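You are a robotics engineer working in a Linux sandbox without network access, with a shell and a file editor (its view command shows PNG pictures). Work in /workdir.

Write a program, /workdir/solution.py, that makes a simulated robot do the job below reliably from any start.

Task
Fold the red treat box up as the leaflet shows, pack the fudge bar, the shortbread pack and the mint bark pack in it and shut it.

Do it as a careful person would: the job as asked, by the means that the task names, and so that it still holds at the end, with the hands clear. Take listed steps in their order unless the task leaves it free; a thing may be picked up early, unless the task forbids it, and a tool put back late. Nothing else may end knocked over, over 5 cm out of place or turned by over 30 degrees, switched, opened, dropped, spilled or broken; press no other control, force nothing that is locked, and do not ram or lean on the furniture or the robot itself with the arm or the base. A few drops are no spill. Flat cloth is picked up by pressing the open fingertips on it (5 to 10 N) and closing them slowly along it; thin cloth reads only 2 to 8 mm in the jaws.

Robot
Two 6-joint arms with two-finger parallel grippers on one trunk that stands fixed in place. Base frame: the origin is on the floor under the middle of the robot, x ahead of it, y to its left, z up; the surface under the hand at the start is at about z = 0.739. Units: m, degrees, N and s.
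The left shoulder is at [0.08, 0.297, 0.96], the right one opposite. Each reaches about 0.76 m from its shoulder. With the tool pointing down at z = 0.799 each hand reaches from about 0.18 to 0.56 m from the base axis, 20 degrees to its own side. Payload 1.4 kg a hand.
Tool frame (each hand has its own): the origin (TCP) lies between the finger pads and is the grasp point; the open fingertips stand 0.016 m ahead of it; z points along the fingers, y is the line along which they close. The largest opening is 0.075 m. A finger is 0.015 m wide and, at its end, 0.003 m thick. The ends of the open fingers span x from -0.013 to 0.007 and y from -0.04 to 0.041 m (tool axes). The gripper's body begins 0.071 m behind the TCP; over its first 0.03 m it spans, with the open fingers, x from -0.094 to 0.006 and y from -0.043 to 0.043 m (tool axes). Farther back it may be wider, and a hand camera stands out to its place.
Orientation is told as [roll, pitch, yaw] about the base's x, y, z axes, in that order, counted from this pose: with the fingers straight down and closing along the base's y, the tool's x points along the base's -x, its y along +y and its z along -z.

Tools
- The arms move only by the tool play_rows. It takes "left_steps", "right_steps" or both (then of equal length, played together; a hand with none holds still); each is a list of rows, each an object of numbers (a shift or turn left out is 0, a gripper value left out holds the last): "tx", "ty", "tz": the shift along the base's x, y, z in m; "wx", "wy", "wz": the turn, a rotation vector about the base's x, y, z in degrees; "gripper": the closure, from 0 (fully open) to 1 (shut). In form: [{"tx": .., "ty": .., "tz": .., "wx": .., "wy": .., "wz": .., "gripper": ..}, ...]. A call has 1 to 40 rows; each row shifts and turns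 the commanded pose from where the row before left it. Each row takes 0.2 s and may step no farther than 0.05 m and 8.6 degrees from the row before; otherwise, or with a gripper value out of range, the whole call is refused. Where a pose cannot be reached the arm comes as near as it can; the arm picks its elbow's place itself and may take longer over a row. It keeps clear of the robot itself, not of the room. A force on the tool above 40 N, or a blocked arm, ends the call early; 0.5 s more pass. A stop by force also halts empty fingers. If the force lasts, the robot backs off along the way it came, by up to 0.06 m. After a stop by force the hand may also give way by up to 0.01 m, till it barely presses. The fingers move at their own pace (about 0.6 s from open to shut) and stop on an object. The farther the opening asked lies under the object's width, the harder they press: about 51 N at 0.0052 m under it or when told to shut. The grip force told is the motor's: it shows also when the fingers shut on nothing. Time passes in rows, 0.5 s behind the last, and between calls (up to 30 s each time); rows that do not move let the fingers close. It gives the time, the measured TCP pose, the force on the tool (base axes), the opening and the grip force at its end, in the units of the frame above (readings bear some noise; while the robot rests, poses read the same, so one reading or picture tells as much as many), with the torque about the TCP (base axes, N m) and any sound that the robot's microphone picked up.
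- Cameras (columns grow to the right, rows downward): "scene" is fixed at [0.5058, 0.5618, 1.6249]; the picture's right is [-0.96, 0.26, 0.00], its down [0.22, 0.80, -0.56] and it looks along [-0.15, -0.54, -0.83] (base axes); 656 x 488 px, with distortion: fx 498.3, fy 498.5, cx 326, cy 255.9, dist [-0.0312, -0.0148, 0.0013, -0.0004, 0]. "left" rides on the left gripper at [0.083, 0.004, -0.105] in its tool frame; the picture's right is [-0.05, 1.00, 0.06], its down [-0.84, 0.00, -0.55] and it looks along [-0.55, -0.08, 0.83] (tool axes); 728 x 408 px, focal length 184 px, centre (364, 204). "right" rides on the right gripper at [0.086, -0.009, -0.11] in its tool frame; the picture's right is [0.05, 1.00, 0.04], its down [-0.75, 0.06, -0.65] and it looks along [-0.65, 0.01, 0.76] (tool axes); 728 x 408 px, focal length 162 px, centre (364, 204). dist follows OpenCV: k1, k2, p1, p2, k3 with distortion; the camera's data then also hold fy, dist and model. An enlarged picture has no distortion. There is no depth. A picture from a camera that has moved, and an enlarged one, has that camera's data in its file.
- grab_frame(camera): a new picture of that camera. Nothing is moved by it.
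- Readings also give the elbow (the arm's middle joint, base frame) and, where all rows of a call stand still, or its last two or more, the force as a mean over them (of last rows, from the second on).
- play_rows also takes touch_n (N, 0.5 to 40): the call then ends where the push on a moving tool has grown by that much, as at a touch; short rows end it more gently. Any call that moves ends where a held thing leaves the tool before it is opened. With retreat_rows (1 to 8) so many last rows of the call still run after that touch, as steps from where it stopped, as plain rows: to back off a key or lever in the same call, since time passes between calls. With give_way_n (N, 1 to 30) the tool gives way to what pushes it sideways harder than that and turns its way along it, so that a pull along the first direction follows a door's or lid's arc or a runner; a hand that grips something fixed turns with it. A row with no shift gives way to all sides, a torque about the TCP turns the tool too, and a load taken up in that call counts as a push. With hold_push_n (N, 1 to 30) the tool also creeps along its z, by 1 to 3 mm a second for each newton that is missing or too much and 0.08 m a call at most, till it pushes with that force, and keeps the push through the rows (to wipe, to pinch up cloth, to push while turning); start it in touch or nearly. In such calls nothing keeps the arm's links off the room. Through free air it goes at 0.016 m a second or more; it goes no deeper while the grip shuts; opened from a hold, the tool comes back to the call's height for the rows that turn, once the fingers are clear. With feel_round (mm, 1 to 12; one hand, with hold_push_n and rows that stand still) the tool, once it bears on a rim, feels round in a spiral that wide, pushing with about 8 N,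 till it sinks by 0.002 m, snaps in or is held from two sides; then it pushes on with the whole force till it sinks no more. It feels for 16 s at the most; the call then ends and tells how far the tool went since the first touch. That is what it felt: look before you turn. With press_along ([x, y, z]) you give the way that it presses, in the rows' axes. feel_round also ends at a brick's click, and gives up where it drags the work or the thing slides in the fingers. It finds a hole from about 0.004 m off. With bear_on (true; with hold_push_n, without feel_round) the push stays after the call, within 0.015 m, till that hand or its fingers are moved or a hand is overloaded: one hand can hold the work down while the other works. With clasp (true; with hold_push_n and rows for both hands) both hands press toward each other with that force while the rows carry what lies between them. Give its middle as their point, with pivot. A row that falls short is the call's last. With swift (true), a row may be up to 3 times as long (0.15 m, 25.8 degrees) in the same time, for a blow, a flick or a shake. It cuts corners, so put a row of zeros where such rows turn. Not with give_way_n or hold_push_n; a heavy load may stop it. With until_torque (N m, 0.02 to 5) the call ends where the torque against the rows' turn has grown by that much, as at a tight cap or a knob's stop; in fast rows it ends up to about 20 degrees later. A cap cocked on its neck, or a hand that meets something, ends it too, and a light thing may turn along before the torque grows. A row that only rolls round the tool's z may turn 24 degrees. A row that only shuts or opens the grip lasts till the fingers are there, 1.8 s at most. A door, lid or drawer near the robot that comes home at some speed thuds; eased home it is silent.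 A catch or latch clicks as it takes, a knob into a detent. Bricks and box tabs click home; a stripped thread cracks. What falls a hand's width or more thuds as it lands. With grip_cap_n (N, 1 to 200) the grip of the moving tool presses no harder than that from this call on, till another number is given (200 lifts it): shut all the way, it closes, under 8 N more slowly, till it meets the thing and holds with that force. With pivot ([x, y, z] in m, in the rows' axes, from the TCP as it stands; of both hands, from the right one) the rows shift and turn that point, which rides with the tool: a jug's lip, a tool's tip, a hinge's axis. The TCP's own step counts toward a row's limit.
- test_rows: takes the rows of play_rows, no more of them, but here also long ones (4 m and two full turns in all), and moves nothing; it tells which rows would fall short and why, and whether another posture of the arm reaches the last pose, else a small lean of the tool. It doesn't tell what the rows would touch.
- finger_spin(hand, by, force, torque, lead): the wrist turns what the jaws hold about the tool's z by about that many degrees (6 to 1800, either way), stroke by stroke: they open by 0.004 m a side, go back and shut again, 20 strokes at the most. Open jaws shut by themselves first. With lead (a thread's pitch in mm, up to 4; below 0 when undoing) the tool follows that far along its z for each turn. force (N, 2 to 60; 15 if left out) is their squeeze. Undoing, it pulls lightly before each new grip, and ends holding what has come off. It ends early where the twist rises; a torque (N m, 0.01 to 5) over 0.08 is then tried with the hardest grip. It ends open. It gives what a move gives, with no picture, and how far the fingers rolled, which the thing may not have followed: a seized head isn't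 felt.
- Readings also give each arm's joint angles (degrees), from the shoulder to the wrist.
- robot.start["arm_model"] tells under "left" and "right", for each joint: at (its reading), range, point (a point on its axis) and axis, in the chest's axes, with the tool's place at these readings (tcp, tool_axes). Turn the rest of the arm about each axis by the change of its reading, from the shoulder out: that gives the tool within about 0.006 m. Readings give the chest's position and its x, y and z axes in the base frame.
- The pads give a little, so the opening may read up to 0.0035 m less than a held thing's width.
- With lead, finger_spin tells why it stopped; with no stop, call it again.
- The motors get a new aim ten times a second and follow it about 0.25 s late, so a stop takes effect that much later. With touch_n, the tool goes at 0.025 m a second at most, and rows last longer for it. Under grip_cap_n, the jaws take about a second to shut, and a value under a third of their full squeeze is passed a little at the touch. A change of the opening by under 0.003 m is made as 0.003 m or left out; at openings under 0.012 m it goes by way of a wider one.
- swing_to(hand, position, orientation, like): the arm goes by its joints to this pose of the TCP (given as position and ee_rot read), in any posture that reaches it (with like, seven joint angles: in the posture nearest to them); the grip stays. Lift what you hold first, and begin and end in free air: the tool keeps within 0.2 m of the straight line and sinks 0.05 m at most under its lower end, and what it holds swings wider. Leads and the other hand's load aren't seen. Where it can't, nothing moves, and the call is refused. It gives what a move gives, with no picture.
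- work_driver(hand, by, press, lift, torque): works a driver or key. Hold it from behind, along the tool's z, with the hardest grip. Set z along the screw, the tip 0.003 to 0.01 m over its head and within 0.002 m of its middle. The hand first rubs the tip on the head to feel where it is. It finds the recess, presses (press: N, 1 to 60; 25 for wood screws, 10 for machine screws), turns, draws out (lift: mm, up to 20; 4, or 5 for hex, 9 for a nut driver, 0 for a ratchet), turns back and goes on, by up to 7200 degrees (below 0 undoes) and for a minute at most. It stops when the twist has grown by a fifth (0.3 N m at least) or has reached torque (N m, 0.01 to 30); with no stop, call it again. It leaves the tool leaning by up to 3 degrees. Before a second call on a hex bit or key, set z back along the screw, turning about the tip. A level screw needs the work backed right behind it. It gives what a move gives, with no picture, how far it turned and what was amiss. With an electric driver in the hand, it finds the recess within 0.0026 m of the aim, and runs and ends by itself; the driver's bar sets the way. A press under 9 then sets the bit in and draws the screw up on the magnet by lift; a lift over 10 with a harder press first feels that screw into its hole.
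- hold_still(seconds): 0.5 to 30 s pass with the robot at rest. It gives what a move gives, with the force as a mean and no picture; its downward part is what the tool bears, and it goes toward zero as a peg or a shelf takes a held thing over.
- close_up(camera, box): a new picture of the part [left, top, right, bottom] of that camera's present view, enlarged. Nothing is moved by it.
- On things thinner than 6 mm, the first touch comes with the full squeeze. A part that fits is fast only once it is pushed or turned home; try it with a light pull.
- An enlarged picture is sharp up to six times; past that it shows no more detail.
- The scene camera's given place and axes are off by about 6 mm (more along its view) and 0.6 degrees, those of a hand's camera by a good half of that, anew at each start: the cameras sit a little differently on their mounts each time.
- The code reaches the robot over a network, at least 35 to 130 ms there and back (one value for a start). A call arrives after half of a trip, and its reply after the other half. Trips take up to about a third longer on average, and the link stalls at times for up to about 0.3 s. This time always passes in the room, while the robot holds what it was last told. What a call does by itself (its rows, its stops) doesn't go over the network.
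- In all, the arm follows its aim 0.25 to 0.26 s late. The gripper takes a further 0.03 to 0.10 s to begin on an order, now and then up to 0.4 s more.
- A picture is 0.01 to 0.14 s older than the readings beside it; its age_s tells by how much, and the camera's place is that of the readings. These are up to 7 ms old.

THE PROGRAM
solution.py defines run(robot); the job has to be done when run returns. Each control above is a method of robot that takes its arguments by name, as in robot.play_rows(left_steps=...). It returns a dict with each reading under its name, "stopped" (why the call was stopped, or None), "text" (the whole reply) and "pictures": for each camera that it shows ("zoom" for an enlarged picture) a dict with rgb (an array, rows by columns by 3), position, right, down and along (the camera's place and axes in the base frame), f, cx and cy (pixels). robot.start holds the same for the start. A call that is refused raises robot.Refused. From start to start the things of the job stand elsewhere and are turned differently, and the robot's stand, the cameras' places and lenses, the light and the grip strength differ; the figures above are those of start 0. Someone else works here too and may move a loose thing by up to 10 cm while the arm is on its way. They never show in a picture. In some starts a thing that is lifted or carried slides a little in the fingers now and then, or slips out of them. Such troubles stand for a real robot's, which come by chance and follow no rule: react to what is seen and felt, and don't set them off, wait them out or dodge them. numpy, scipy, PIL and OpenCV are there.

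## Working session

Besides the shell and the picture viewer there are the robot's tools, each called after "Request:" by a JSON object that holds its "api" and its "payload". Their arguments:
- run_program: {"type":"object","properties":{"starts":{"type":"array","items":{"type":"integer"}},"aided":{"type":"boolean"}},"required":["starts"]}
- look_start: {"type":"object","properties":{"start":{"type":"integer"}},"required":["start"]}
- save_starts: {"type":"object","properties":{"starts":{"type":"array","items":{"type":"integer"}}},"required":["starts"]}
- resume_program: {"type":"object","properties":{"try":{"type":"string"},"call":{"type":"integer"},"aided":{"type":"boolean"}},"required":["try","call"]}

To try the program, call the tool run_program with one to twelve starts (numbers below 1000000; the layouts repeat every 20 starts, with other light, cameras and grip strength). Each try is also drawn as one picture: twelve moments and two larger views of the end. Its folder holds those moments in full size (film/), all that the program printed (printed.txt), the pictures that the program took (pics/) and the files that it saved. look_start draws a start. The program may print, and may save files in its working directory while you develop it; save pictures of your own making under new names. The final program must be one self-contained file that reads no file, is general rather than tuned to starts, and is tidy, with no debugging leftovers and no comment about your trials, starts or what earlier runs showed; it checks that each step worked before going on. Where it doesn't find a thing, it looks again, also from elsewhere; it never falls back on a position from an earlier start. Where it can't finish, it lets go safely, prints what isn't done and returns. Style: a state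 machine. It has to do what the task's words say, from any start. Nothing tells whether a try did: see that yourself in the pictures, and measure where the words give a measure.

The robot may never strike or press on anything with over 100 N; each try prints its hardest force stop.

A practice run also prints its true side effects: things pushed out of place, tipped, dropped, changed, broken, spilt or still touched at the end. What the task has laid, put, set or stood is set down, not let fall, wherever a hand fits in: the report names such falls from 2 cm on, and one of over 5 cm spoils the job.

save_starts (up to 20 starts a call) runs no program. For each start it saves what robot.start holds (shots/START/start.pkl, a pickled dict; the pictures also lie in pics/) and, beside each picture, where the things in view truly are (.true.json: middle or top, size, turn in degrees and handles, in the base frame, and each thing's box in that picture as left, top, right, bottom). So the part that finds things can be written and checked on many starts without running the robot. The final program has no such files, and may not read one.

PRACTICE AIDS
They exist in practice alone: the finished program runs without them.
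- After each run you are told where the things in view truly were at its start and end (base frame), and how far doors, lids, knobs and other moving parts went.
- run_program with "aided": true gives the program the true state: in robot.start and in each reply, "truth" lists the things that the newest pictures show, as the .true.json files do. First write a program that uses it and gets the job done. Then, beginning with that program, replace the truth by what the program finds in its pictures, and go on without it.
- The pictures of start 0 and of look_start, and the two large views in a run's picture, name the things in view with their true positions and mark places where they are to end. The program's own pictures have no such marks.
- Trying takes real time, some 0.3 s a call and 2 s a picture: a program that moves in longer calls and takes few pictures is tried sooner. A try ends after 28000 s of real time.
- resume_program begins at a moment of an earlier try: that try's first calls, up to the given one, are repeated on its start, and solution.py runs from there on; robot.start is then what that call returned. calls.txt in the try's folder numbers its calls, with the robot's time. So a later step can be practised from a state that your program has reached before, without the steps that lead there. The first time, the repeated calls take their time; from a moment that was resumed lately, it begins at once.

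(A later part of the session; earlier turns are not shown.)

```bash
cd /workdir && cat src/h_bench.py src/j_job.py
```

```text
def polar(arm, radius, azimuth, height):
    """Points round an arm's shoulder axis; the azimuth grows toward the arm's own side."""
    angle = np.radians(azimuth) * arm.chain.side
    x, y = arm.chain.root[0] + radius * np.cos(angle), arm.chain.root[1] + radius * np.sin(angle)
    return np.stack(np.broadcast_arrays(x, y, height), axis=-1)


class Bench:
    """The robot at its table: what is known of the things, and the moves and looks that all steps share."""

    def __init__(self, robot):
        self.robot = robot
        self.rig = Rig(robot)
        self.arms = self.rig.arms
        self.planner = Planner(self.arms)
        self.tracker = Tracker(self.arms, 0.74)
        self.overview = View(robot.start['pictures']['scene'])
        self.room = Room(self.level, 0.17)
        self.packs = {}
        self.stowed = []
        self.parked = set()
        self.carried = {}

    @property
    def level(self):
        return self.tracker.box[2, 3] - HALF_CARD * MM

    @property
    def scene(self):
        return Scene(self.tracker.box, self.tracker.angles, self.packs, self.room)

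    def shoot(self, camera, points=None):
        """A new picture; of the scene camera, an enlarged one of the given points."""
        if camera in self.arms:
            reply = self.robot.grab_frame(camera=camera)
        else:
            low, high = np.zeros(2), self.overview.size
            if points is not None:
                pixels = self.overview.project(points)
                half = min((np.ptp(pixels, axis=0) / high).max() / 2 + 0.04, 0.5) * high
                middle = np.clip((pixels.min(axis=0) + pixels.max(axis=0)) / 2, half, high - half)
                low, high = middle - half, middle + half
            reply = self.robot.close_up(camera=camera, box=[round(float(edge)) for edge in (*low, *high)])
        return Sight(camera, reply['pictures'][camera if camera in self.arms else 'zoom'], self.tracker)

    def look(self, hands, doubts=(), whole=False, **options):
        """Fits the box to new pictures from the scene camera and from the given hands."""
        sights = [self.shoot('scene', None if whole else rim_points(self.tracker.frames()))]
        sights += [self.shoot(hand) for hand in hands]
        return self.tracker.observe(sights, doubts, **options), sights

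    def inspect(self, hand, doubts=()):
        """Looks at the box, from other places if need be, till its place and the first doubt are settled."""
        wanted = doubts[0] if doubts else ()
        for attempt in range(4):
            if attempt:
                rim = rim_points(self.tracker.frames())
                self.travel(hand, self.viewpoint(hand, np.r_[rim[::40], rim[moved_by(wanted)][::4]]))
            fit, _ = self.look([hand], doubts, whole=attempt > 1, lost=attempt > 2)
            if fit and all(fit.shows(crease) for crease in wanted):
                return
        raise Trouble('the box cannot be made out')

    def survey(self):
        """Finds the blank, the packs and what else is on the table, and gauges both arms on the blank."""
        sights = [Sight(camera, picture, self.tracker) for camera, picture in self.robot.start['pictures'].items()]
        known = self.tracker.observe(sights, lost=True)
        kept = sights if known else []
        hands = sorted(HANDS, key=lambda hand: -self.arms[hand].reading[1, 3] * self.arms[hand].chain.side)
        for azimuth, radius, roll in ((62, 0.32, -50), (25, 0.36, 40), (-8, 0.36, 70), (-20, 0.36, -60)):
            for hand in hands:
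                self.travel(hand, self.lookout(hand, azimuth, radius, roll), 0.0)
            fit, sights = self.look(HANDS, whole=True, lost=not known, drift=0.0005)
            if fit:
                known, kept = fit, kept + sights
        if not known:
            raise Trouble('the blank is nowhere to be seen')
        kept = [sight for sight in kept if sight.adapted]
        for name in PACK_HUES:
            self.note_pack(name, kept, apply(self.tracker.box, [0, 0.075, 0]), 0.66, 0.004)
        self.room = map_room(kept, self.scene)
        self.kept = kept  # DEV
        for hand in HANDS:
            self.park(OTHER[hand])
            for _ in range(6):
                self.travel(hand, self.viewpoint(hand, rim_points(self.tracker.frames())[::20], gauging=True))
                self.look([hand], drift=0.0005)

    def note_pack(self, name, sights, near, reach, cell=0.002):
        place, match = find_pack(name, sights, np.r_[near[:2], self.level], reach, cell)
        self.match = match  # DEV
        found = match > (0.3 if math.dist(place[:2, 3], near[:2]) < 0.03 else 0.5)
        if found:
            self.packs[name] = place
        return found

    def spot_pack(self, name, hand, near, reach=0.14):
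        """Looks for a pack near a place, from where the hand is."""
        ground = plane_grid(np.r_[near[:2], self.level], 10, 0.018).reshape(-1, 3)
        sights = [self.shoot('scene', ground), self.shoot(hand)]
        for sight in sights:
            pixels = sight.project(ground)
            plain = sight.evidence(pixels) < -0.5
            if plain.sum() > 20:
                sight.table = commonest(sample(sight.rgb, pixels)[plain].astype(float))
        return self.note_pack(name, sights, near, reach)

    def seek_pack(self, name):
        """Looks for a pack all over the table."""
        self.packs.pop(name, None)
        for azimuth, roll in ((45, -40), (5, 40), (62, 30), (-20, -60)):
            for hand in HANDS:
                with suppress(Trouble):
                    self.travel(hand, self.lookout(hand, azimuth, 0.35, roll))
            _, sights = self.look(HANDS, whole=True)
            if self.note_pack(name, sights, apply(self.tracker.box, [0, 0.075, 0]), 0.75, 0.004):
                self.room = self.room.without(self.packs[name])
                return
        raise Trouble(f'the {name} is nowhere to be seen')

    def viewpoint(self, hand, points, gauging=False):
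        """Joint angles from which a hand's camera sees the points; for gauging, where the arm is least known."""
        arm, random, count = self.arms[hand], self.planner.random, 5000
        places = polar(arm, *random.uniform([0.22, -85, self.level + 0.07], [0.58, 50, self.level + 0.22], (count, 3)).T)
        remote = KDTree(rim_points(self.tracker.frames())[:, :2]).query(places[:, :2])[0]
        tips = pose(random.choice(ANY_WAY, count), places)[remote < places[:, 2] - self.level]
        q, room = arm.joints_for(tips)
        q, cameras = q[room > 0.12], tips[room > 0.12] @ pose(None, [0, 0, -TIP]) @ arm.mount
        x, y, z = np.moveaxis(apply(inverse(cameras), points), -1, 0)
        ways = points - cameras[:, None, :3, 3]
        seen = (np.abs(x) < 1.6 * z) & (y > -z) & (y < 0.3 * z) & ~behind_trunk(cameras[:, None, :3, 3], ways)
        worth = (seen * np.minimum(0.25 / np.linalg.norm(ways, axis=-1), 1) ** (1 if gauging else 2)).mean(axis=1)
        q = q[np.argsort(-worth)[:len(q) // 3 if gauging else 60]]
        q = q[self.planner.clearances(self.scene, hand, q, arm.jaws).min(axis=-1) > 0.03]
        if not len(q):
            raise Trouble(f'the {hand} hand has nowhere to look from')
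        return q[self.tracker.tip_spread(hand, q).argmax() if gauging else random.integers(min(len(q), 10))]

    def lookout(self, hand, azimuth, radius=0.32, roll=0):
        """Joint angles that hold a hand above all that stands on the table."""
        arm = self.arms[hand]
        attitude = turn(UP, azimuth * arm.chain.side) @ turn([0, 1, 0], -15) @ turn(UP, roll * arm.chain.side) @ TOOL_DOWN
        q = arm.joints_for(pose(attitude, polar(arm, radius, azimuth, self.level + 0.3)))[0]
        return np.clip(q, arm.chain.low + 0.06, arm.chain.high - 0.06)

    def travel(self, hand, q, opening=None):
        opening = self.arms[hand].jaws if opening is None else opening
        self.parked.discard(hand)
        self.rig.swing(hand, self.planner.route(self.scene, hand, q, opening), opening)

    def park(self, hand):
        """Takes a hand up and aside, to where it hides least of the box from the scene camera."""
        if hand not in self.parked:
            arm, origin = self.arms[hand], self.overview.pose[:3, 3]
            rays = unit(rim_points(self.tracker.frames())[::8] - origin)
            places = np.array([self.lookout(hand, azimuth, radius) for azimuth in (48, 32, 64, 80) for radius in (0.3, 0.22)])
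            hidden = [blocked(origin, rays, *body_spheres(arm, q, arm.jaws)).sum() // 5 for q in places]
            tight = np.maximum(0.04 - self.planner.clearances(self.scene, hand, places, arm.jaws).min(axis=-1), 0)
            self.travel(hand, places[np.argmin(hidden + tight / MM)])
            self.parked.add(hand)

    def reach(self, part):
        stop = part.role.keys[0].stop(self.tracker.box, part.attitude)
        q, room = self.arms[part.hand].joints_for(stop.pose)
        if room < 0:
            raise Trouble(f'the {part.hand} hand cannot reach its place')
        self.travel(part.hand, q, stop.opening)

    def approach(self, part):
        """Takes a hand to its first key, and makes sure from there that the box still lies as planned."""
        self.reach(part)
        before = self.tracker.box
        fit, _ = self.look([part.hand])
        if not fit:
            self.inspect(part.hand)
        moved = gap(before, self.tracker.box)
        if np.linalg.norm(moved[:3]) + 0.2 * abs(moved[5]) > 0.02:
            raise Trouble('the box has been moved')
        if not fit:
            self.reach(part)

    def do(self, part, *keys, settle=0, **options):
        self.rig.move({part.hand: [key.stop(self.tracker.box, part.attitude) for key in keys]}, **options)
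        self.rig.settle(part.hand, tries=settle)

    def do_together(self, *pairs, **options):
        self.rig.move({part.hand: [key.stop(self.tracker.box, part.attitude)] for part, key in pairs}, **options)

    def let_go(self, hand):
        """Ends a hand's push, opens its jaws and draws it back along its fingers."""
        arm = self.arms[hand]
        T, opening = arm.tip_pose(arm.aim), min(max(arm.opening + 0.008, 0.03), FULL_OPENING)
        with suppress(Trouble):
            self.rig.move({hand: [Stop(T, arm.jaws), Stop(T, opening)]}, grip_cap_n=200)
        with suppress(Trouble):
            self.rig.move({hand: [Stop(T @ pose(None, [0, 0, -0.06]), opening)]})

    def withdraw(self, hand):
        """Frees a hand from whatever it was at; a pack that it still holds goes back to where it lay."""
        arm, origin = self.arms[hand], self.carried.pop(hand, None)
        if origin is not None and arm.opening > 0.015:
            over = [pose(None, UP * (self.level + 0.1 - T[2, 3])) @ T for T in (arm.tip_pose(), origin)]
            with suppress(Trouble):
                self.rig.move({hand: [Stop(over[0], 0.0)]})
                self.travel(hand, arm.joints_for(over[1])[0], 0.0)
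                self.rig.move({hand: [Stop(pose(None, UP * 0.004) @ origin, 0.0, speed=0.04)]})
        if hand not in self.parked:
            self.let_go(hand)


def raised_sides(scene, angle=55):
    return [name for name in ('side+', 'side-') if scene.angles[name] > angle]


def mover(scene):
    """The kind of step by which the box can be moved, if any."""
    return Drag if raised_sides(scene) else Shove if raised_sides(scene, 15) else None


def footprint(scene):
    """Points of the card that are low enough to meet a pack."""
    frames = panel_frames(scene.box, scene.angles)
    middles = [apply(T, np.r_[np.mean(panel[3], axis=0), 0] * MM) for T, panel in zip(frames, PANELS.values())]
    points = np.r_[rim_points(frames)[::3], middles]
    return points[points[:, 2] < scene.box[2, 3] + 0.03]


def pack_gap(places, tree):
    """How far a pack, or each of a stack of them, lies from the points in a tree."""
    return tree.query(apply(places, PACK_SPINE)[..., :2])[0].min(axis=-1) - PACK_HALF[1]


def rehearse(steps, scene):
    """How many of the steps can be done in a row, how well, and the points where card and hands come low."""
    count, merit, low = 0, 0.0, []
    with suppress(Trouble):
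        for step in steps:
            for part in step.plan(scene):
                merit += part.merit
                low += [apply(key.stop(scene.box, part.attitude).pose, hand_spheres(key.opening * MM)[0]) for key in part.role.keys]
            count, scene = count + 1, scene.after(step.outcome)
    low = np.reshape(low, (-1, 3))
    return count, merit, low[low[:, 2] < scene.box[2, 3] + 0.04]


def best_place(box):
    """Between the two arms, with the lid to the side that it is nearer to."""
    facing = 0 if abs(heading(box)) < 90 else 180
    return pose(turn(UP, facing), [0.395, -0.035 * cos(facing), box[2, 3]])


def working_places(scene):
    """Places that the box might be moved to, the likeliest first."""
    if mover(scene) is not Drag:
        return [scene.box @ pose(None, [side_of(name) * way, 0, 0]) for name in raised_sides(scene, 15) for way in (0.09, 0.06)]
    best = best_place(scene.box)
    offsets = np.array(list(itertools.product(np.arange(-2, 5) * 0.013, np.arange(-7, 8) * 0.025, np.arange(-3, 4) * 6)))
    goals = pose(spin(2, np.radians(heading(best) + offsets[:, 2])), offsets * [1, 1, 0] + best[:3, 3])
    pressed = np.array([(0, -100, 0), (0, 285, 0), (66, 0, 0), (-66, 0, 0)]) * MM
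    overhangs = np.maximum(0.02 - scene.room.inset(apply(goals, pressed)), 0).max(axis=1)
    return goals[np.argsort(np.linalg.norm(np.c_[offsets, overhangs] / [0.025, 0.06, 10, 0.015], axis=1))]


def open_places(scene):
    """The working places to which the way is free, each with the ground that is swept to get there."""
    least = min(0.015, scene.room.clearance((footprint(scene), 0)) - 0.005)
    for goal in working_places(scene):
        swept = np.concatenate([apply(blend(scene.box, goal, s) @ inverse(scene.box), footprint(scene)) for s in np.linspace(0, 1, 12)])
        if scene._replace(box=goal).supports([(40, 0, 0), (-40, 0, 0), (0, 110, 0)]) and scene.room.clearance((swept, 0)) > least:
            yield goal, swept


def rearrangement(bench, steps):
    """Steps that take the box to where most of the given ones can be done, and packs out of their way."""
    scene, options = bench.scene._replace(packs={}), []
    for goal, swept in itertools.chain([(scene.box, footprint(scene))], open_places(scene)):
        drags = [] if goal is scene.box else [mover(scene)(bench, goal)]
        dragged, effort, _ = rehearse(drags, scene)
        if dragged == len(drags):
            count, merit, low = rehearse(steps, scene._replace(box=goal))
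            needed = np.r_[swept, low]
            asides = [SetAside(bench, name, needed) for name, T in bench.packs.items() if pack_gap(T, KDTree(needed[:, :2])) < 0.015]
            lopsided = max(abs(goal[1, 3] - best_place(goal)[1, 3]) - 0.03, 0)
            options.append((count, merit + effort - 3 * len(drags) - 2 * len(asides) - 150 * lopsided, asides + drags))
            if sum(option[0] == len(steps) for option in options) >= 4 or sum(option[0] + 1 for option in options) > 300:
                break
    rearrangement.debug = [(o[0], round(o[1]), len(o[2])) for o in options]  # DEV
    return max(options, key=lambda option: option[:2])[2]


def leaflet(bench):
    """The steps in the leaflet's order; of the two sides, the one that is easier to reach comes first."""
    signs = (('+', 1), ('-', -1))
    sides = [Fold(bench, 'fold a side wall up', 'side' + mark, (86.5 * sign, 0, 90 - 90 * sign), 49, (0, 28, -28, 55, -55), 94, 88, 35)
             for mark, sign in signs]
    sides.sort(key=lambda step: rehearse([step], bench.scene._replace(packs={}))[:2], reverse=True)
    return [*sides,
            *(Ear(bench, 'fold a front ear in', 'front ear' + mark) for mark, _ in signs),
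            Fold(bench, 'ease the inner wall off the table', 'inner', (0, -144, -90), 50, (0, 20, -20), 90, 8, 26),
            Front(bench),
            *(Ear(bench, 'fold a back ear in', 'back ear' + mark) for mark, _ in signs),
            *(Fold(bench, 'fold a lid wing up', 'wing' + mark, (82.2 * sign, 240, 90 - 90 * sign), 40.6, (0, 22, -22), 100, 90)
              for mark, sign in signs),
            Fold(bench, 'fold the lid flap up', 'flap', (0, 313.8, 90), 40.2, (0, 22, -22), 58, 52),
            Lift(bench), Stand(bench), *(Pack(bench, name) for name in PACK_HUES), Shut(bench)]


class Job:
    """The state machine. Each state is a method that returns the next state, or None at the end."""

    def __init__(self, robot):
        self.bench = Bench(robot)
        self.agenda = None
        self.parts = []
        self.weighed = {None}

    def newly_movable(self):
        return mover(self.bench.scene) not in self.weighed

    def survey(self):
        self.bench.survey()
        self.agenda = leaflet(self.bench)
        return self.choose

    def choose(self):
        if not self.agenda:
            return self.leave
        step = self.agenda[0]
        if step.done():
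            return self.advance
        return self.give_up if step.tried >= step.tries or step.troubles >= 8 else self.plan

    def advance(self):
        self.agenda.pop(0).finish()
        self.bench.planner.shunned, self.parts = [], []
        return self.rearrange if self.agenda and self.newly_movable() else self.choose

    def give_up(self):
        return self.advance if self.agenda[0].optional else self.leave

    def plan(self):
        step = self.agenda[0]
        step.prepare()
        try:
            self.parts = step.plan(self.bench.scene)
        except Trouble as trouble:
            if step.remedies >= 3:
                print(f'Cannot {step.title}: {trouble}.')
                return self.give_up
            return self.rearrange
        awkward = sum(part.merit for part in self.parts) < -18
        return self.rearrange if awkward and (self.newly_movable() or not step.remedies) else self.act

    def rearrange(self):
        step = self.agenda[0]
        step.remedies += 1
        self.weighed.add(mover(self.bench.scene))
        self.agenda[:0] = step.remedy(self.agenda)
        return self.choose

    def act(self):
        for hand in HANDS:
            if [part.hand for part in self.parts] != [hand]:
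                self.bench.park(hand)
        try:
            self.agenda[0].act(*self.parts)
        except Outdated:
            self.agenda[0].troubles += 1
            return self.choose
        return self.check

    def check(self):
        doubts = self.agenda[0].doubts()
        for helper in self.parts[1:]:
            self.bench.park(helper.hand)
        if doubts is not None:
            self.bench.inspect(self.parts[0].hand, doubts)
        if not self.agenda[0].advanced():
            self.bench.planner.shunned += self.parts
        return self.choose

    def recover(self):
        if self.agenda is None:
            return self.leave
        self.agenda[0].troubles += 1
        for part in self.parts:
            self.bench.withdraw(part.hand)
        return self.check if self.parts and self.agenda[0].troubles < 8 else self.choose

    def leave(self):
        for hand in HANDS:
            with suppress(Trouble):
                self.bench.withdraw(hand)
                self.bench.park(hand)
        if self.agenda != []:
            print('Not done:', '; '.join(step.title for step in self.agenda) if self.agenda else 'the whole job')

    def run(self, state):
        while state:
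            try:
                state = state()
            except Exception as trouble:
                print(f'Setback: {trouble}.')
                state = None if state == self.leave else self.recover


def run(robot):
    job = Job(robot)
    job.run(job.survey)
```

```bash
cd /workdir && sed -n 1,400p src/i_steps.py
```

```text
def side_of(name):
    return 1 if name.endswith('+') else -1


class Step:
    """One step of the job: plan() only reckons; act() moves the robot and looks at what came of it."""
    tries = 3
    optional = False

    def __init__(self, bench, title, outcome=()):
        self.bench, self.title, self.outcome = bench, title, dict(outcome)
        self.tried = self.troubles = self.remedies = 0

    def angle(self, crease):
        return self.bench.tracker.angles[crease]

    def prepare(self):
        """Finds out what plan() needs to know."""

    def advanced(self):
        return self.done()

    def finish(self):
        """Notes what holds from now on."""

    def remedy(self, agenda):
        """Steps that make this one possible."""
        return rearrangement(self.bench, [step for step in agenda if step.outcome])


class Pinch:
    """One round of a fold. One fingertip pins the card down inside the crease; the other one, beyond
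    the flap's edge, is tilted up and closed so that it takes the edge along."""
    PRESS = 22

    def __init__(self, fold, shift, start, tilt):
        self.fold, self.start, self.tilt, self.flat = fold, start, tilt, start < 7
        self.frame = fold.crease @ pose(None, [0, shift, 0])
        self.out = self.frame[:3, 0]
        self.level, self.pull = (-3, 5) if self.flat else (-1, 3)
        self.inset = min(69 - fold.length * cos(start) - HALF_CARD * sin(start), fold.length + 1)
        self.pin = apply(self.frame, [-self.inset, 0, 0])
        self.slip = np.zeros(3)

    def key(self, height=HALF_CARD, pull=0, press=0, tilt=None, angle=None, opening=75, speed=0.04, squeeze=0):
        return Key(self.pin + self.slip + UP * height, opening, -pull * self.out - press * UP,
                   turn(-self.frame[:3, 1], self.level if tilt is None else tilt), self.out,
                   {self.fold.name: self.start if angle is None else angle}, speed, squeeze)

    def strut(self, tilt, squeeze=0):
        """The key at a tilt, with the jaws as wide as the flap that is caught between them allows."""
        length = self.fold.length
        rise = sin(self.start - self.level) + self.inset * (sin(tilt) - sin(self.level)) / length
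        against_jaws = min(asin(rise), max(70, self.start))
        opening = min(75, self.inset * cos(tilt) + length * cos(against_jaws) + HALF_CARD * sin(against_jaws))
        return self.key(HALF_CARD, self.pull, self.PRESS, tilt, tilt + against_jaws, opening, 0.02, squeeze)

    def closed(self):
        """The key at which the fully tilted jaws have bent the flap as far as they should."""
        tilt, length, inset = self.tilt, self.fold.length, self.inset - self.slip @ self.out
        most = 86 + tilt if inset * sin(tilt) < 17 else 90 + tilt + asin((inset * cos(tilt) - 2) / length)
        angle = min(self.fold.overbend, most)
        opening = (inset * sin(angle) + 3) / sin(angle - tilt) if angle > 90 + tilt else \
            inset * cos(tilt) + length * cos(angle - tilt) + HALF_CARD
        return self.key(HALF_CARD, 4, self.PRESS, tilt, angle, opening, squeeze=1)


class Fold(Step):
    """Folds a flap up from the table with one hand. Card springs back, so it takes some rounds."""
    tries = 18

    def __init__(self, bench, title, name, crease, length, shifts, goal, enough, tilt=36):
        super().__init__(bench, title, {name: enough + 2})
        self.name, self.length, self.shifts, self.enough, self.tilt = name, length, shifts, enough, tilt
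        self.crease = pose(turn(UP, crease[2]), [*crease[:2], 0])
        self.overbend = min(goal / 0.64 + 24, 172)
        self.starts = []

    def done(self):
        near_misses = sum(start > 0.75 * self.enough for start in self.starts)
        return self.angle(self.name) > self.enough * (1 - 0.025 * near_misses)

    def advanced(self):
        return self.angle(self.name) > 2 + sum(self.starts[-1:])

    def plan(self, scene):
        attitudes, cost, roles = across(self.crease[:3, 0], (0, -10, -20, -30)), np.tile([0.0, 1, 2, 4], 2), []
        for less, shift in itertools.product((0, 4, 8, 12), self.shifts):
            pinch = Pinch(self, shift, max(scene.angles[self.name], 0), self.tilt - less)
            if scene.supports([pinch.pin]):
                keys = [pinch.key(62, tilt=5), pinch.key(press=pinch.PRESS), pinch.key(pull=pinch.pull, press=pinch.PRESS),
                        pinch.strut(pinch.tilt), pinch.closed()]
                roles.append(Role(keys, attitudes, cost + abs(shift) / 50 + 1.5 * less, (self.name, 'top', 'front ear+', 'front ear-'), 70, pinch))
        return self.bench.planner.solo(scene, roles)

    def act(self, work):
        bench, pinch = self.bench, work.role.stroke
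        target = work.role.keys[0].stop(bench.tracker.box, work.attitude).pose
        way = gap(bench.arms[work.hand].tip_pose(), target)
        if np.linalg.norm(way[:3]) < 0.04 and np.linalg.norm(way[3:]) < 0.3:
            bench.reach(work)
        else:
            bench.approach(work)
        self.tried += 1
        self.starts.append(pinch.start)
        bench.do(work, pinch.key(8, speed=0.08), settle=2)
        landed = self.pin_place(work)
        with suppress(Trouble):
            bench.do(work, pinch.key(-1, speed=0.02), pinch.key(press=pinch.PRESS))
            if self.tried == 1:
                bench.tracker.touch(work.hand)
            landed = self.pin_place(work)
            bench.do(work, pinch.strut(pinch.level, 12)._replace(force=-pinch.PRESS * UP),
                     grip_cap_n=12 if pinch.flat else 4, rest=4 if pinch.flat else 7)
            if pinch.flat:
                self.break_crease(work, pinch)
            else:
                self.bend_on(work, pinch)
        pinch.slip = self.pin_place(work) - landed
        jaws = (inverse(bench.tracker.box) @ bench.arms[work.hand].tip_pose())[:3, 1]
        tilt = min(pinch.tilt, asin(jaws[2] * np.sign(jaws @ pinch.out)))
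        bench.do(work, pinch.key(press=14, tilt=tilt, opening=bench.arms[work.hand].opening / MM),
                 pinch.key(press=14, tilt=8), pinch.key(tilt=8), pinch.key(62, tilt=8, speed=0.08), grip_cap_n=200)
        bench.tracker.expect({self.name: min(1.5 * pinch.start + 15, self.enough + 4)})

    def doubts(self):
        ears = [name for name in CREASES if PANELS[name][0] == self.name and self.angle(self.name) > 60]
        return [{self.name: (0, self.enough + 35)}] + [{ear: (-60, 16)} for ear in ears]

    def pin_place(self, work):
        arm = self.bench.arms[work.hand]
        T = inverse(self.bench.tracker.box) @ arm.tip_pose()
        return (T[:3, 3] - T[:3, 1] * np.sign(T[:3, 1] @ work.role.stroke.out) * arm.opening / 2) / MM * [1, 1, 0]

    def break_crease(self, work, pinch):
        """Tilts so slowly that the jaws, under their capped force, never lose the edge."""
        keys = [pinch.strut(tilt, 12) for tilt in np.linspace(pinch.level, pinch.tilt, 10)]
        stride = (pinch.tilt - pinch.level) / 9
        shares = stride / 12 - np.diff([key.opening for key in keys])
        seconds = np.maximum(1, np.floor(shares / shares.sum() * 43)) * Rig.ROW_S
        self.bench.do(work, keys[0])
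        self.bench.do(work, *[key._replace(speed=math.radians(stride) * 0.12 / s) for key, s in zip(keys[1:], seconds)])

    def bend_on(self, work, pinch):
        """Tilts with the jaws just on the edge, then closes them bit by bit while the flap gives way."""
        arm, caught = self.bench.arms[work.hand], self.pin_place(work)
        if pinch.start > 35:
            pinch.inset = (pinch.frame[:3, 3] - caught) @ pinch.out
        else:
            pinch.inset += arm.opening / MM + 1.5 - pinch.strut(pinch.level).opening
        arm.jaws = arm.opening
        self.bench.do(work, *[pinch.strut(tilt, 2.5) for tilt in np.linspace(pinch.level, pinch.tilt, 7)[1:]], grip_cap_n=200)
        before, tilted = np.inf, self.pin_place(work)
        while pinch.closed().opening + 2 < arm.opening / MM < before - 2:
            before = arm.opening / MM
            inset = pinch.inset - (self.pin_place(work) - caught) @ pinch.out
            if before > inset * cos(pinch.tilt) + self.length * cos(50):
                break
            pinch.slip = self.pin_place(work) - tilted
            key = pinch.closed()
            self.bench.do(work, key._replace(opening=max(before - 12, key.opening)), rest=3, grip_cap_n=18)


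def side_holds(scene, name, places, lean, cost=0.0):
    """Roles that clamp a side wall, leaning out a little, and press it on the table."""
    sign, wide = side_of(name), min(75, 22 + 98 * abs(cos(scene.angles[name] + lean)))

    def key(v, height, opening, press=0, out=lean):
        turned = turn([0, sign, 0], out)
        return Key([sign * 86.5, v, 0] + turned[:, 2] * height, opening, -press * UP, turned,
                   angles={} if opening else {name: 90 - out})
    return [Role([key(v, 75, wide), key(v, 24, wide), key(v, 24, 0), key(v, 24, 0, 12, 0), key(v, 24, 0, 12)],
                 across([1, 0, 0], (0, 15, -15, 30, -30, -45)), np.tile([0, 0.5, 0.5, 2, 2, 4], 2) + cost + 2 * (abs(v) < 30),
                 (name, 'front ear' + name[-1], 'back ear' + name[-1]), 90)
            for v in places if scene.supports([(sign * 75, v, 0)])]


def hold_side(bench, part):
    keys = part.role.keys
    bench.approach(part)
    bench.do(part, keys[1], settle=2)
    bench.do(part, keys[2], grip_cap_n=200, rest=3)
    bench.do(part, keys[-1])


FLOOR_HOLDS = [Role([Key((u, -52, 75)), Key((u, -52, 10)), Key((u, -52, 2), force=(0, 0, -18), speed=0.02)],
                    ANY_WAY[::2], abs(u) / 40 + 3 * (1 + ANY_WAY[::2, 2, 2])) for u in (-40, 0, 40)]


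def hold_floor(bench, part):
    _, near, pressed = part.role.keys
    bench.approach(part)
    bench.do(part, near, pressed._replace(force=(0, 0, -3)), pressed)


def leave_floor(bench, part):
    above, near, pressed = part.role.keys
    bench.do(part, pressed._replace(force=(0, 0, 0)), near, above)


class Ear(Step):
    """One hand holds a side wall; a fingertip of the other sweeps its ear far in, so that it rests square."""
    tries = 5

    def __init__(self, bench, title, name):
        super().__init__(bench, title, {name: 82})
        self.name = name

    def done(self):
        return self.angle(self.name) > 78 - 4 * min(self.tried, 3)

    def key(self, angle, scene, up=0, now=None, push=0.0):
        T = panel_poses({**scene.angles, self.name: angle})[self.name]
        at = np.array([side_of(self.name) * 113, -128 if 'front' in self.name else 128, -6]) * MM
        return Key(apply(T, at) / MM + UP * up, force=T[:3, 2] * push, angles={self.name: angle if now is None else now}, speed=0.05)

    def plan(self, scene):
        start = scene.angles[self.name]
        arc = [self.key(angle, scene, push=angle / 103) for angle in np.linspace(start, 155, 7)]
        keys = [self.key(start - 35, scene, 45, start), self.key(start - 35, scene, 0, start), *arc,
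                self.key(115, scene), self.key(85, scene), self.key(68, scene, 0, 90), self.key(68, scene, 45, 90)]
        upright = ANY_WAY[overhang(ANY_WAY, unit(arc[-1].force * [1, 1, 0])) < 12]
        sweep = Role(keys[:2] + arc[3::3] + keys[-1:], upright, 4 * (1 + upright[:, 2, 2]), (self.name,), stroke=keys)
        places = (70, 40, 10) if 'front' in self.name else (-70, -40, -10, 10)
        return self.bench.planner.duet(scene, [sweep], side_holds(scene, PANELS[self.name][0], places, 3))

    def act(self, work, holder):
        bench, keys = self.bench, work.role.stroke
        hold_side(bench, holder)
        bench.approach(work)
        self.tried += 1
        bench.do(work, *keys[1:9], rest=1)
        bench.do(work, *keys[9:])
        bench.tracker.expect(self.outcome)
        bench.let_go(holder.hand)

    def doubts(self):
        return [{self.name: (-50, 130)}]


class Roll:
    """The stroke that raises the front wall, rolls the inner wall over the ears and presses its tabs home."""
    LEAN = 22

    def __init__(self, sign, raised, bent):
        self.sign = sign
        if raised + bent < 45:
            edge = self.wall_point(raised, bent, 47, -HALF_CARD)
            self.down = [self.key(edge + [0, -25, 25], raised, bent, -36), self.key([0, edge[1] - 10, 0], raised, bent, -36)]
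            self.rise = [self.key([0, edge[1] + 8, 0], raised, bent, -36, (2, 0))]
        else:
            self.down = [self.key(self.wall_point(raised, bent, 28, -35) + UP * 30, raised, bent, -30),
                         self.key(self.wall_point(raised, bent, 28, -16), raised, bent, -30)]
            self.rise = []
        self.rise += [self.face(wall, max(bent, fold), reach, tilt, force) for wall, fold, reach, tilt, force in (
            (8, 22, 32, -36, (2, 1)), (20, 34, 30, -36, (2, 1.5)), (40, 30, 28, -34, (1.5, 0.7)),
            (60, 28, 28, -30, (1.5, 0.3)), (78, 28, 28, -28, (1.5, 0))) if wall > min(raised, 70)]
        self.over = [self.face(90, max(bent, 35), 28, -28, (1, 0), 6)]
        self.over += [self.span(*values) for values in (
            (42, 28, -120, -28, (1, -1), 12), (65, 28, -114, -28, (1, -3), 18), (90, 29, -108, -26, (0.5, -4)),
            (110, 31, -102, -22, (0, -4)), (130, 32, -96, -14, (0, -3)), (145, 38, -94, -6, (-1, -4))) if values[0] > bent - 10]
        self.over += [self.key([0, -69, 10], 90, 160, 0, (-1, -4), self.LEAN, 25)]
        self.role = Role([*self.down, self.rise[-1], self.span(90, 29, -108, -26, (0.5, -4)), self.over[-1],
                          self.palm(25, squeeze=10), self.palm(0, 24, height=115)],
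                         across([0, -sign, 0], [0])[:1], 0.0,
                         ('front', 'top', 'inner', 'front ear+', 'front ear-', 'side+', 'side-'), 110, self)

    @staticmethod
    def wall_point(raised, bent, reach, off):
        T = panel_poses({'front': raised, 'top': bent / 2, 'inner': bent / 2})['inner']
        return apply(T, np.array([0, -147.5 - reach, off]) * MM) / MM

    def key(self, at, raised, bent, tilt, force=(0, 0), lean=0, opening=0):
        return Key(np.add(at, [self.sign * 50, 0, 0]), opening, (0, *force), turn([-1, 0, 0], tilt) @ turn([0, -self.sign, 0], lean),
                   (0, -1, 0), {'front': raised, 'top': bent / 2, 'inner': bent / 2}, 0.03)

    def face(self, raised, bent, reach, tilt, force, lean=0):
        """The shut fingers on the inner wall's outer face."""
        return self.key(self.wall_point(raised, bent, reach, -4), raised, bent, tilt, force, lean)

    def span(self, bent, reach, outside, tilt, force, lean=LEAN):
        """One finger on the inner wall, the other one outside the front wall."""
        at = self.wall_point(90, bent, reach, -3)
        return self.key(at, 90, bent, tilt, force, lean, min(75, (at[1] - outside) / cos(tilt)))

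    def palm(self, press, opening=10, squeeze=0, height=52):
        """The jaws round the double wall, and the corner of the gripper's body on its top."""
        return Key((-69 * self.sign, -88.2, height), opening, -press * UP, turn([0, -self.sign, 0], self.LEAN),
                   angles={'front': 90, 'top': 90, 'inner': 90}, speed=0.03, squeeze=squeeze, contact=(-94, 0, -83))


class Front(Step):
    tries = 4

    def __init__(self, bench):
        locked = 'front', 'top', 'inner', 'front ear+', 'front ear-', 'side+', 'side-'
        super().__init__(bench, 'raise the front wall and roll the inner wall over', dict.fromkeys(locked, 90))
        self.clicked = False

    def done(self):
        return self.angle('front') > 82 and self.angle('top') + self.angle('inner') > 165

    def finish(self):
        self.bench.tracker.firm = self.outcome

    def plan(self, scene):
        angles = scene.angles
        rolls = [Roll(sign, max(angles['front'], 0), angles['top'] + angles['inner']).role
                 for sign in (1, -1) if scene.supports([(-69 * sign, -88, 0)])]
        holds = [role for held, free in (('side+', 'side-'), ('side-', 'side+')) if angles[free] > min(84, angles[held] - 1)
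                 for role in side_holds(scene, held, (75, 45), 4, 0.5 * (angles[held] > angles[free]))]
        return self.bench.planner.duet(scene, rolls, holds)

    def act(self, work, holder):
        bench, roll = self.bench, work.role.stroke
        hold_side(bench, holder)
        bench.approach(work)
        self.tried += 1
        bench.do(work, roll.down[1], settle=2)
        bench.do(work, *roll.rise)
        bench.do(holder, holder.role.keys[3])
        clicks = bench.rig.clicks
        for key in roll.over:
            bench.do(work, key)
        for press in (6, 13, 25, 25, 25, 28, 28, 28):
            with suppress(Trouble):
                bench.do(work, roll.palm(2, squeeze=10), rest=3)
                bench.do(work, roll.palm(2, 12), rest=3)
                bench.do(work, *[roll.palm(force, 12) for force in range(3, press + 1, 2)], rest=1)
                bench.do(work, roll.palm(press, squeeze=10), rest=3)
            if bench.rig.clicks >= clicks + 2:
                break
        self.clicked = bench.rig.clicks > clicks
        bench.do(work, roll.palm(0, squeeze=10), rest=2)
        bench.do(work, roll.palm(0, 24), roll.palm(0, 24, height=115)._replace(speed=0.06))
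        bench.tracker.expect(self.outcome)
        bench.let_go(holder.hand)

    def doubts(self):
        if self.clicked:
            return [{'front': (40, 96)}]
        return [{'front': (0, 96), 'top': (0, 96), 'inner': (0, 96)}]


class Lift(Step):
    """Breaks the back wall's crease: one hand holds the floor down, the other lifts the lid by a wing."""

    def __init__(self, bench):
        super().__init__(bench, 'crease the back wall', {'back': 16})

    def done(self):
        return self.angle('back') + self.angle('lid') > 9

    def plan(self, scene):
        def key(name, back, opening=0, up=0, push=0.0):
            angles = {'back': back, 'lid': 0, name: 90}
            poses = panel_poses(angles)
            at = apply(poses[name], np.array([side_of(name) * 111.2, 270, 0]) * MM) / MM
            return Key(at + UP * up, opening, poses['lid'][:3, 2] * push, angles=angles, contact=(0, 0, -7))
        roles, start = [], max(scene.angles['back'] + scene.angles['lid'], 0)
        for name in ('wing+', 'wing-'):
            wide = min(75, 22 + 82 * abs(cos(scene.angles[name])))
            keys = [key(name, start, wide, 50), key(name, start, wide), key(name, start),
                    *(key(name, back, push=1.5) for back in np.linspace(13, 62, 5)),
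                    key(name, 40), key(name, 18), key(name, 18, wide), key(name, 18, wide, 50)]
            roles.append(Role(keys, across([1, 0, 0], [0])[:1], 0.0, (name, 'flap', 'lid'), 80))
        return self.bench.planner.duet(scene, roles, FLOOR_HOLDS)

    def act(self, work, holder):
        bench, keys = self.bench, work.role.keys
        hold_floor(bench, holder)
        bench.approach(work)
        self.tried += 1
        bench.do(work, keys[1], settle=2)
        bench.do(work, keys[2], grip_cap_n=14, rest=4)
        bench.do(work, *keys[3:8])
        bench.do(work, *keys[8:10])
        bench.do(work, *keys[10:], grip_cap_n=200)
        bench.tracker.expect(self.outcome)
        leave_floor(bench, holder)

    def doubts(self):
        return [{'back': (0, 60)}]


def lid_key(back, lid, from_edge=20, push=0.0, off=0, up=0, speed=0.05):
    """The shut fingers behind the lid: under its edge while it lies back, on its outer face once it stands."""
    T = panel_poses({'back': back, 'lid': lid})['lid']
    low = from_edge > 100
    turned = turn([1, 0, 0], np.interp(back + lid, [20, 70, 110, 160], [-42, -34 - 22 * low, -20, -15]))
    if back + lid < 80 and not low:
        at = apply(T, np.array([0, 315, -2]) * MM) / MM + turned @ [0, 4 + off, -from_edge]
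    else:
        at = apply(T, np.array([0, 314 - from_edge, -4 - off]) * MM) / MM
    return Key(at + UP * up, 0, T[:3, 2] * push, turned, angles={'back': back, 'lid': lid}, speed=speed)


def lid_role(keys, stroke):
```

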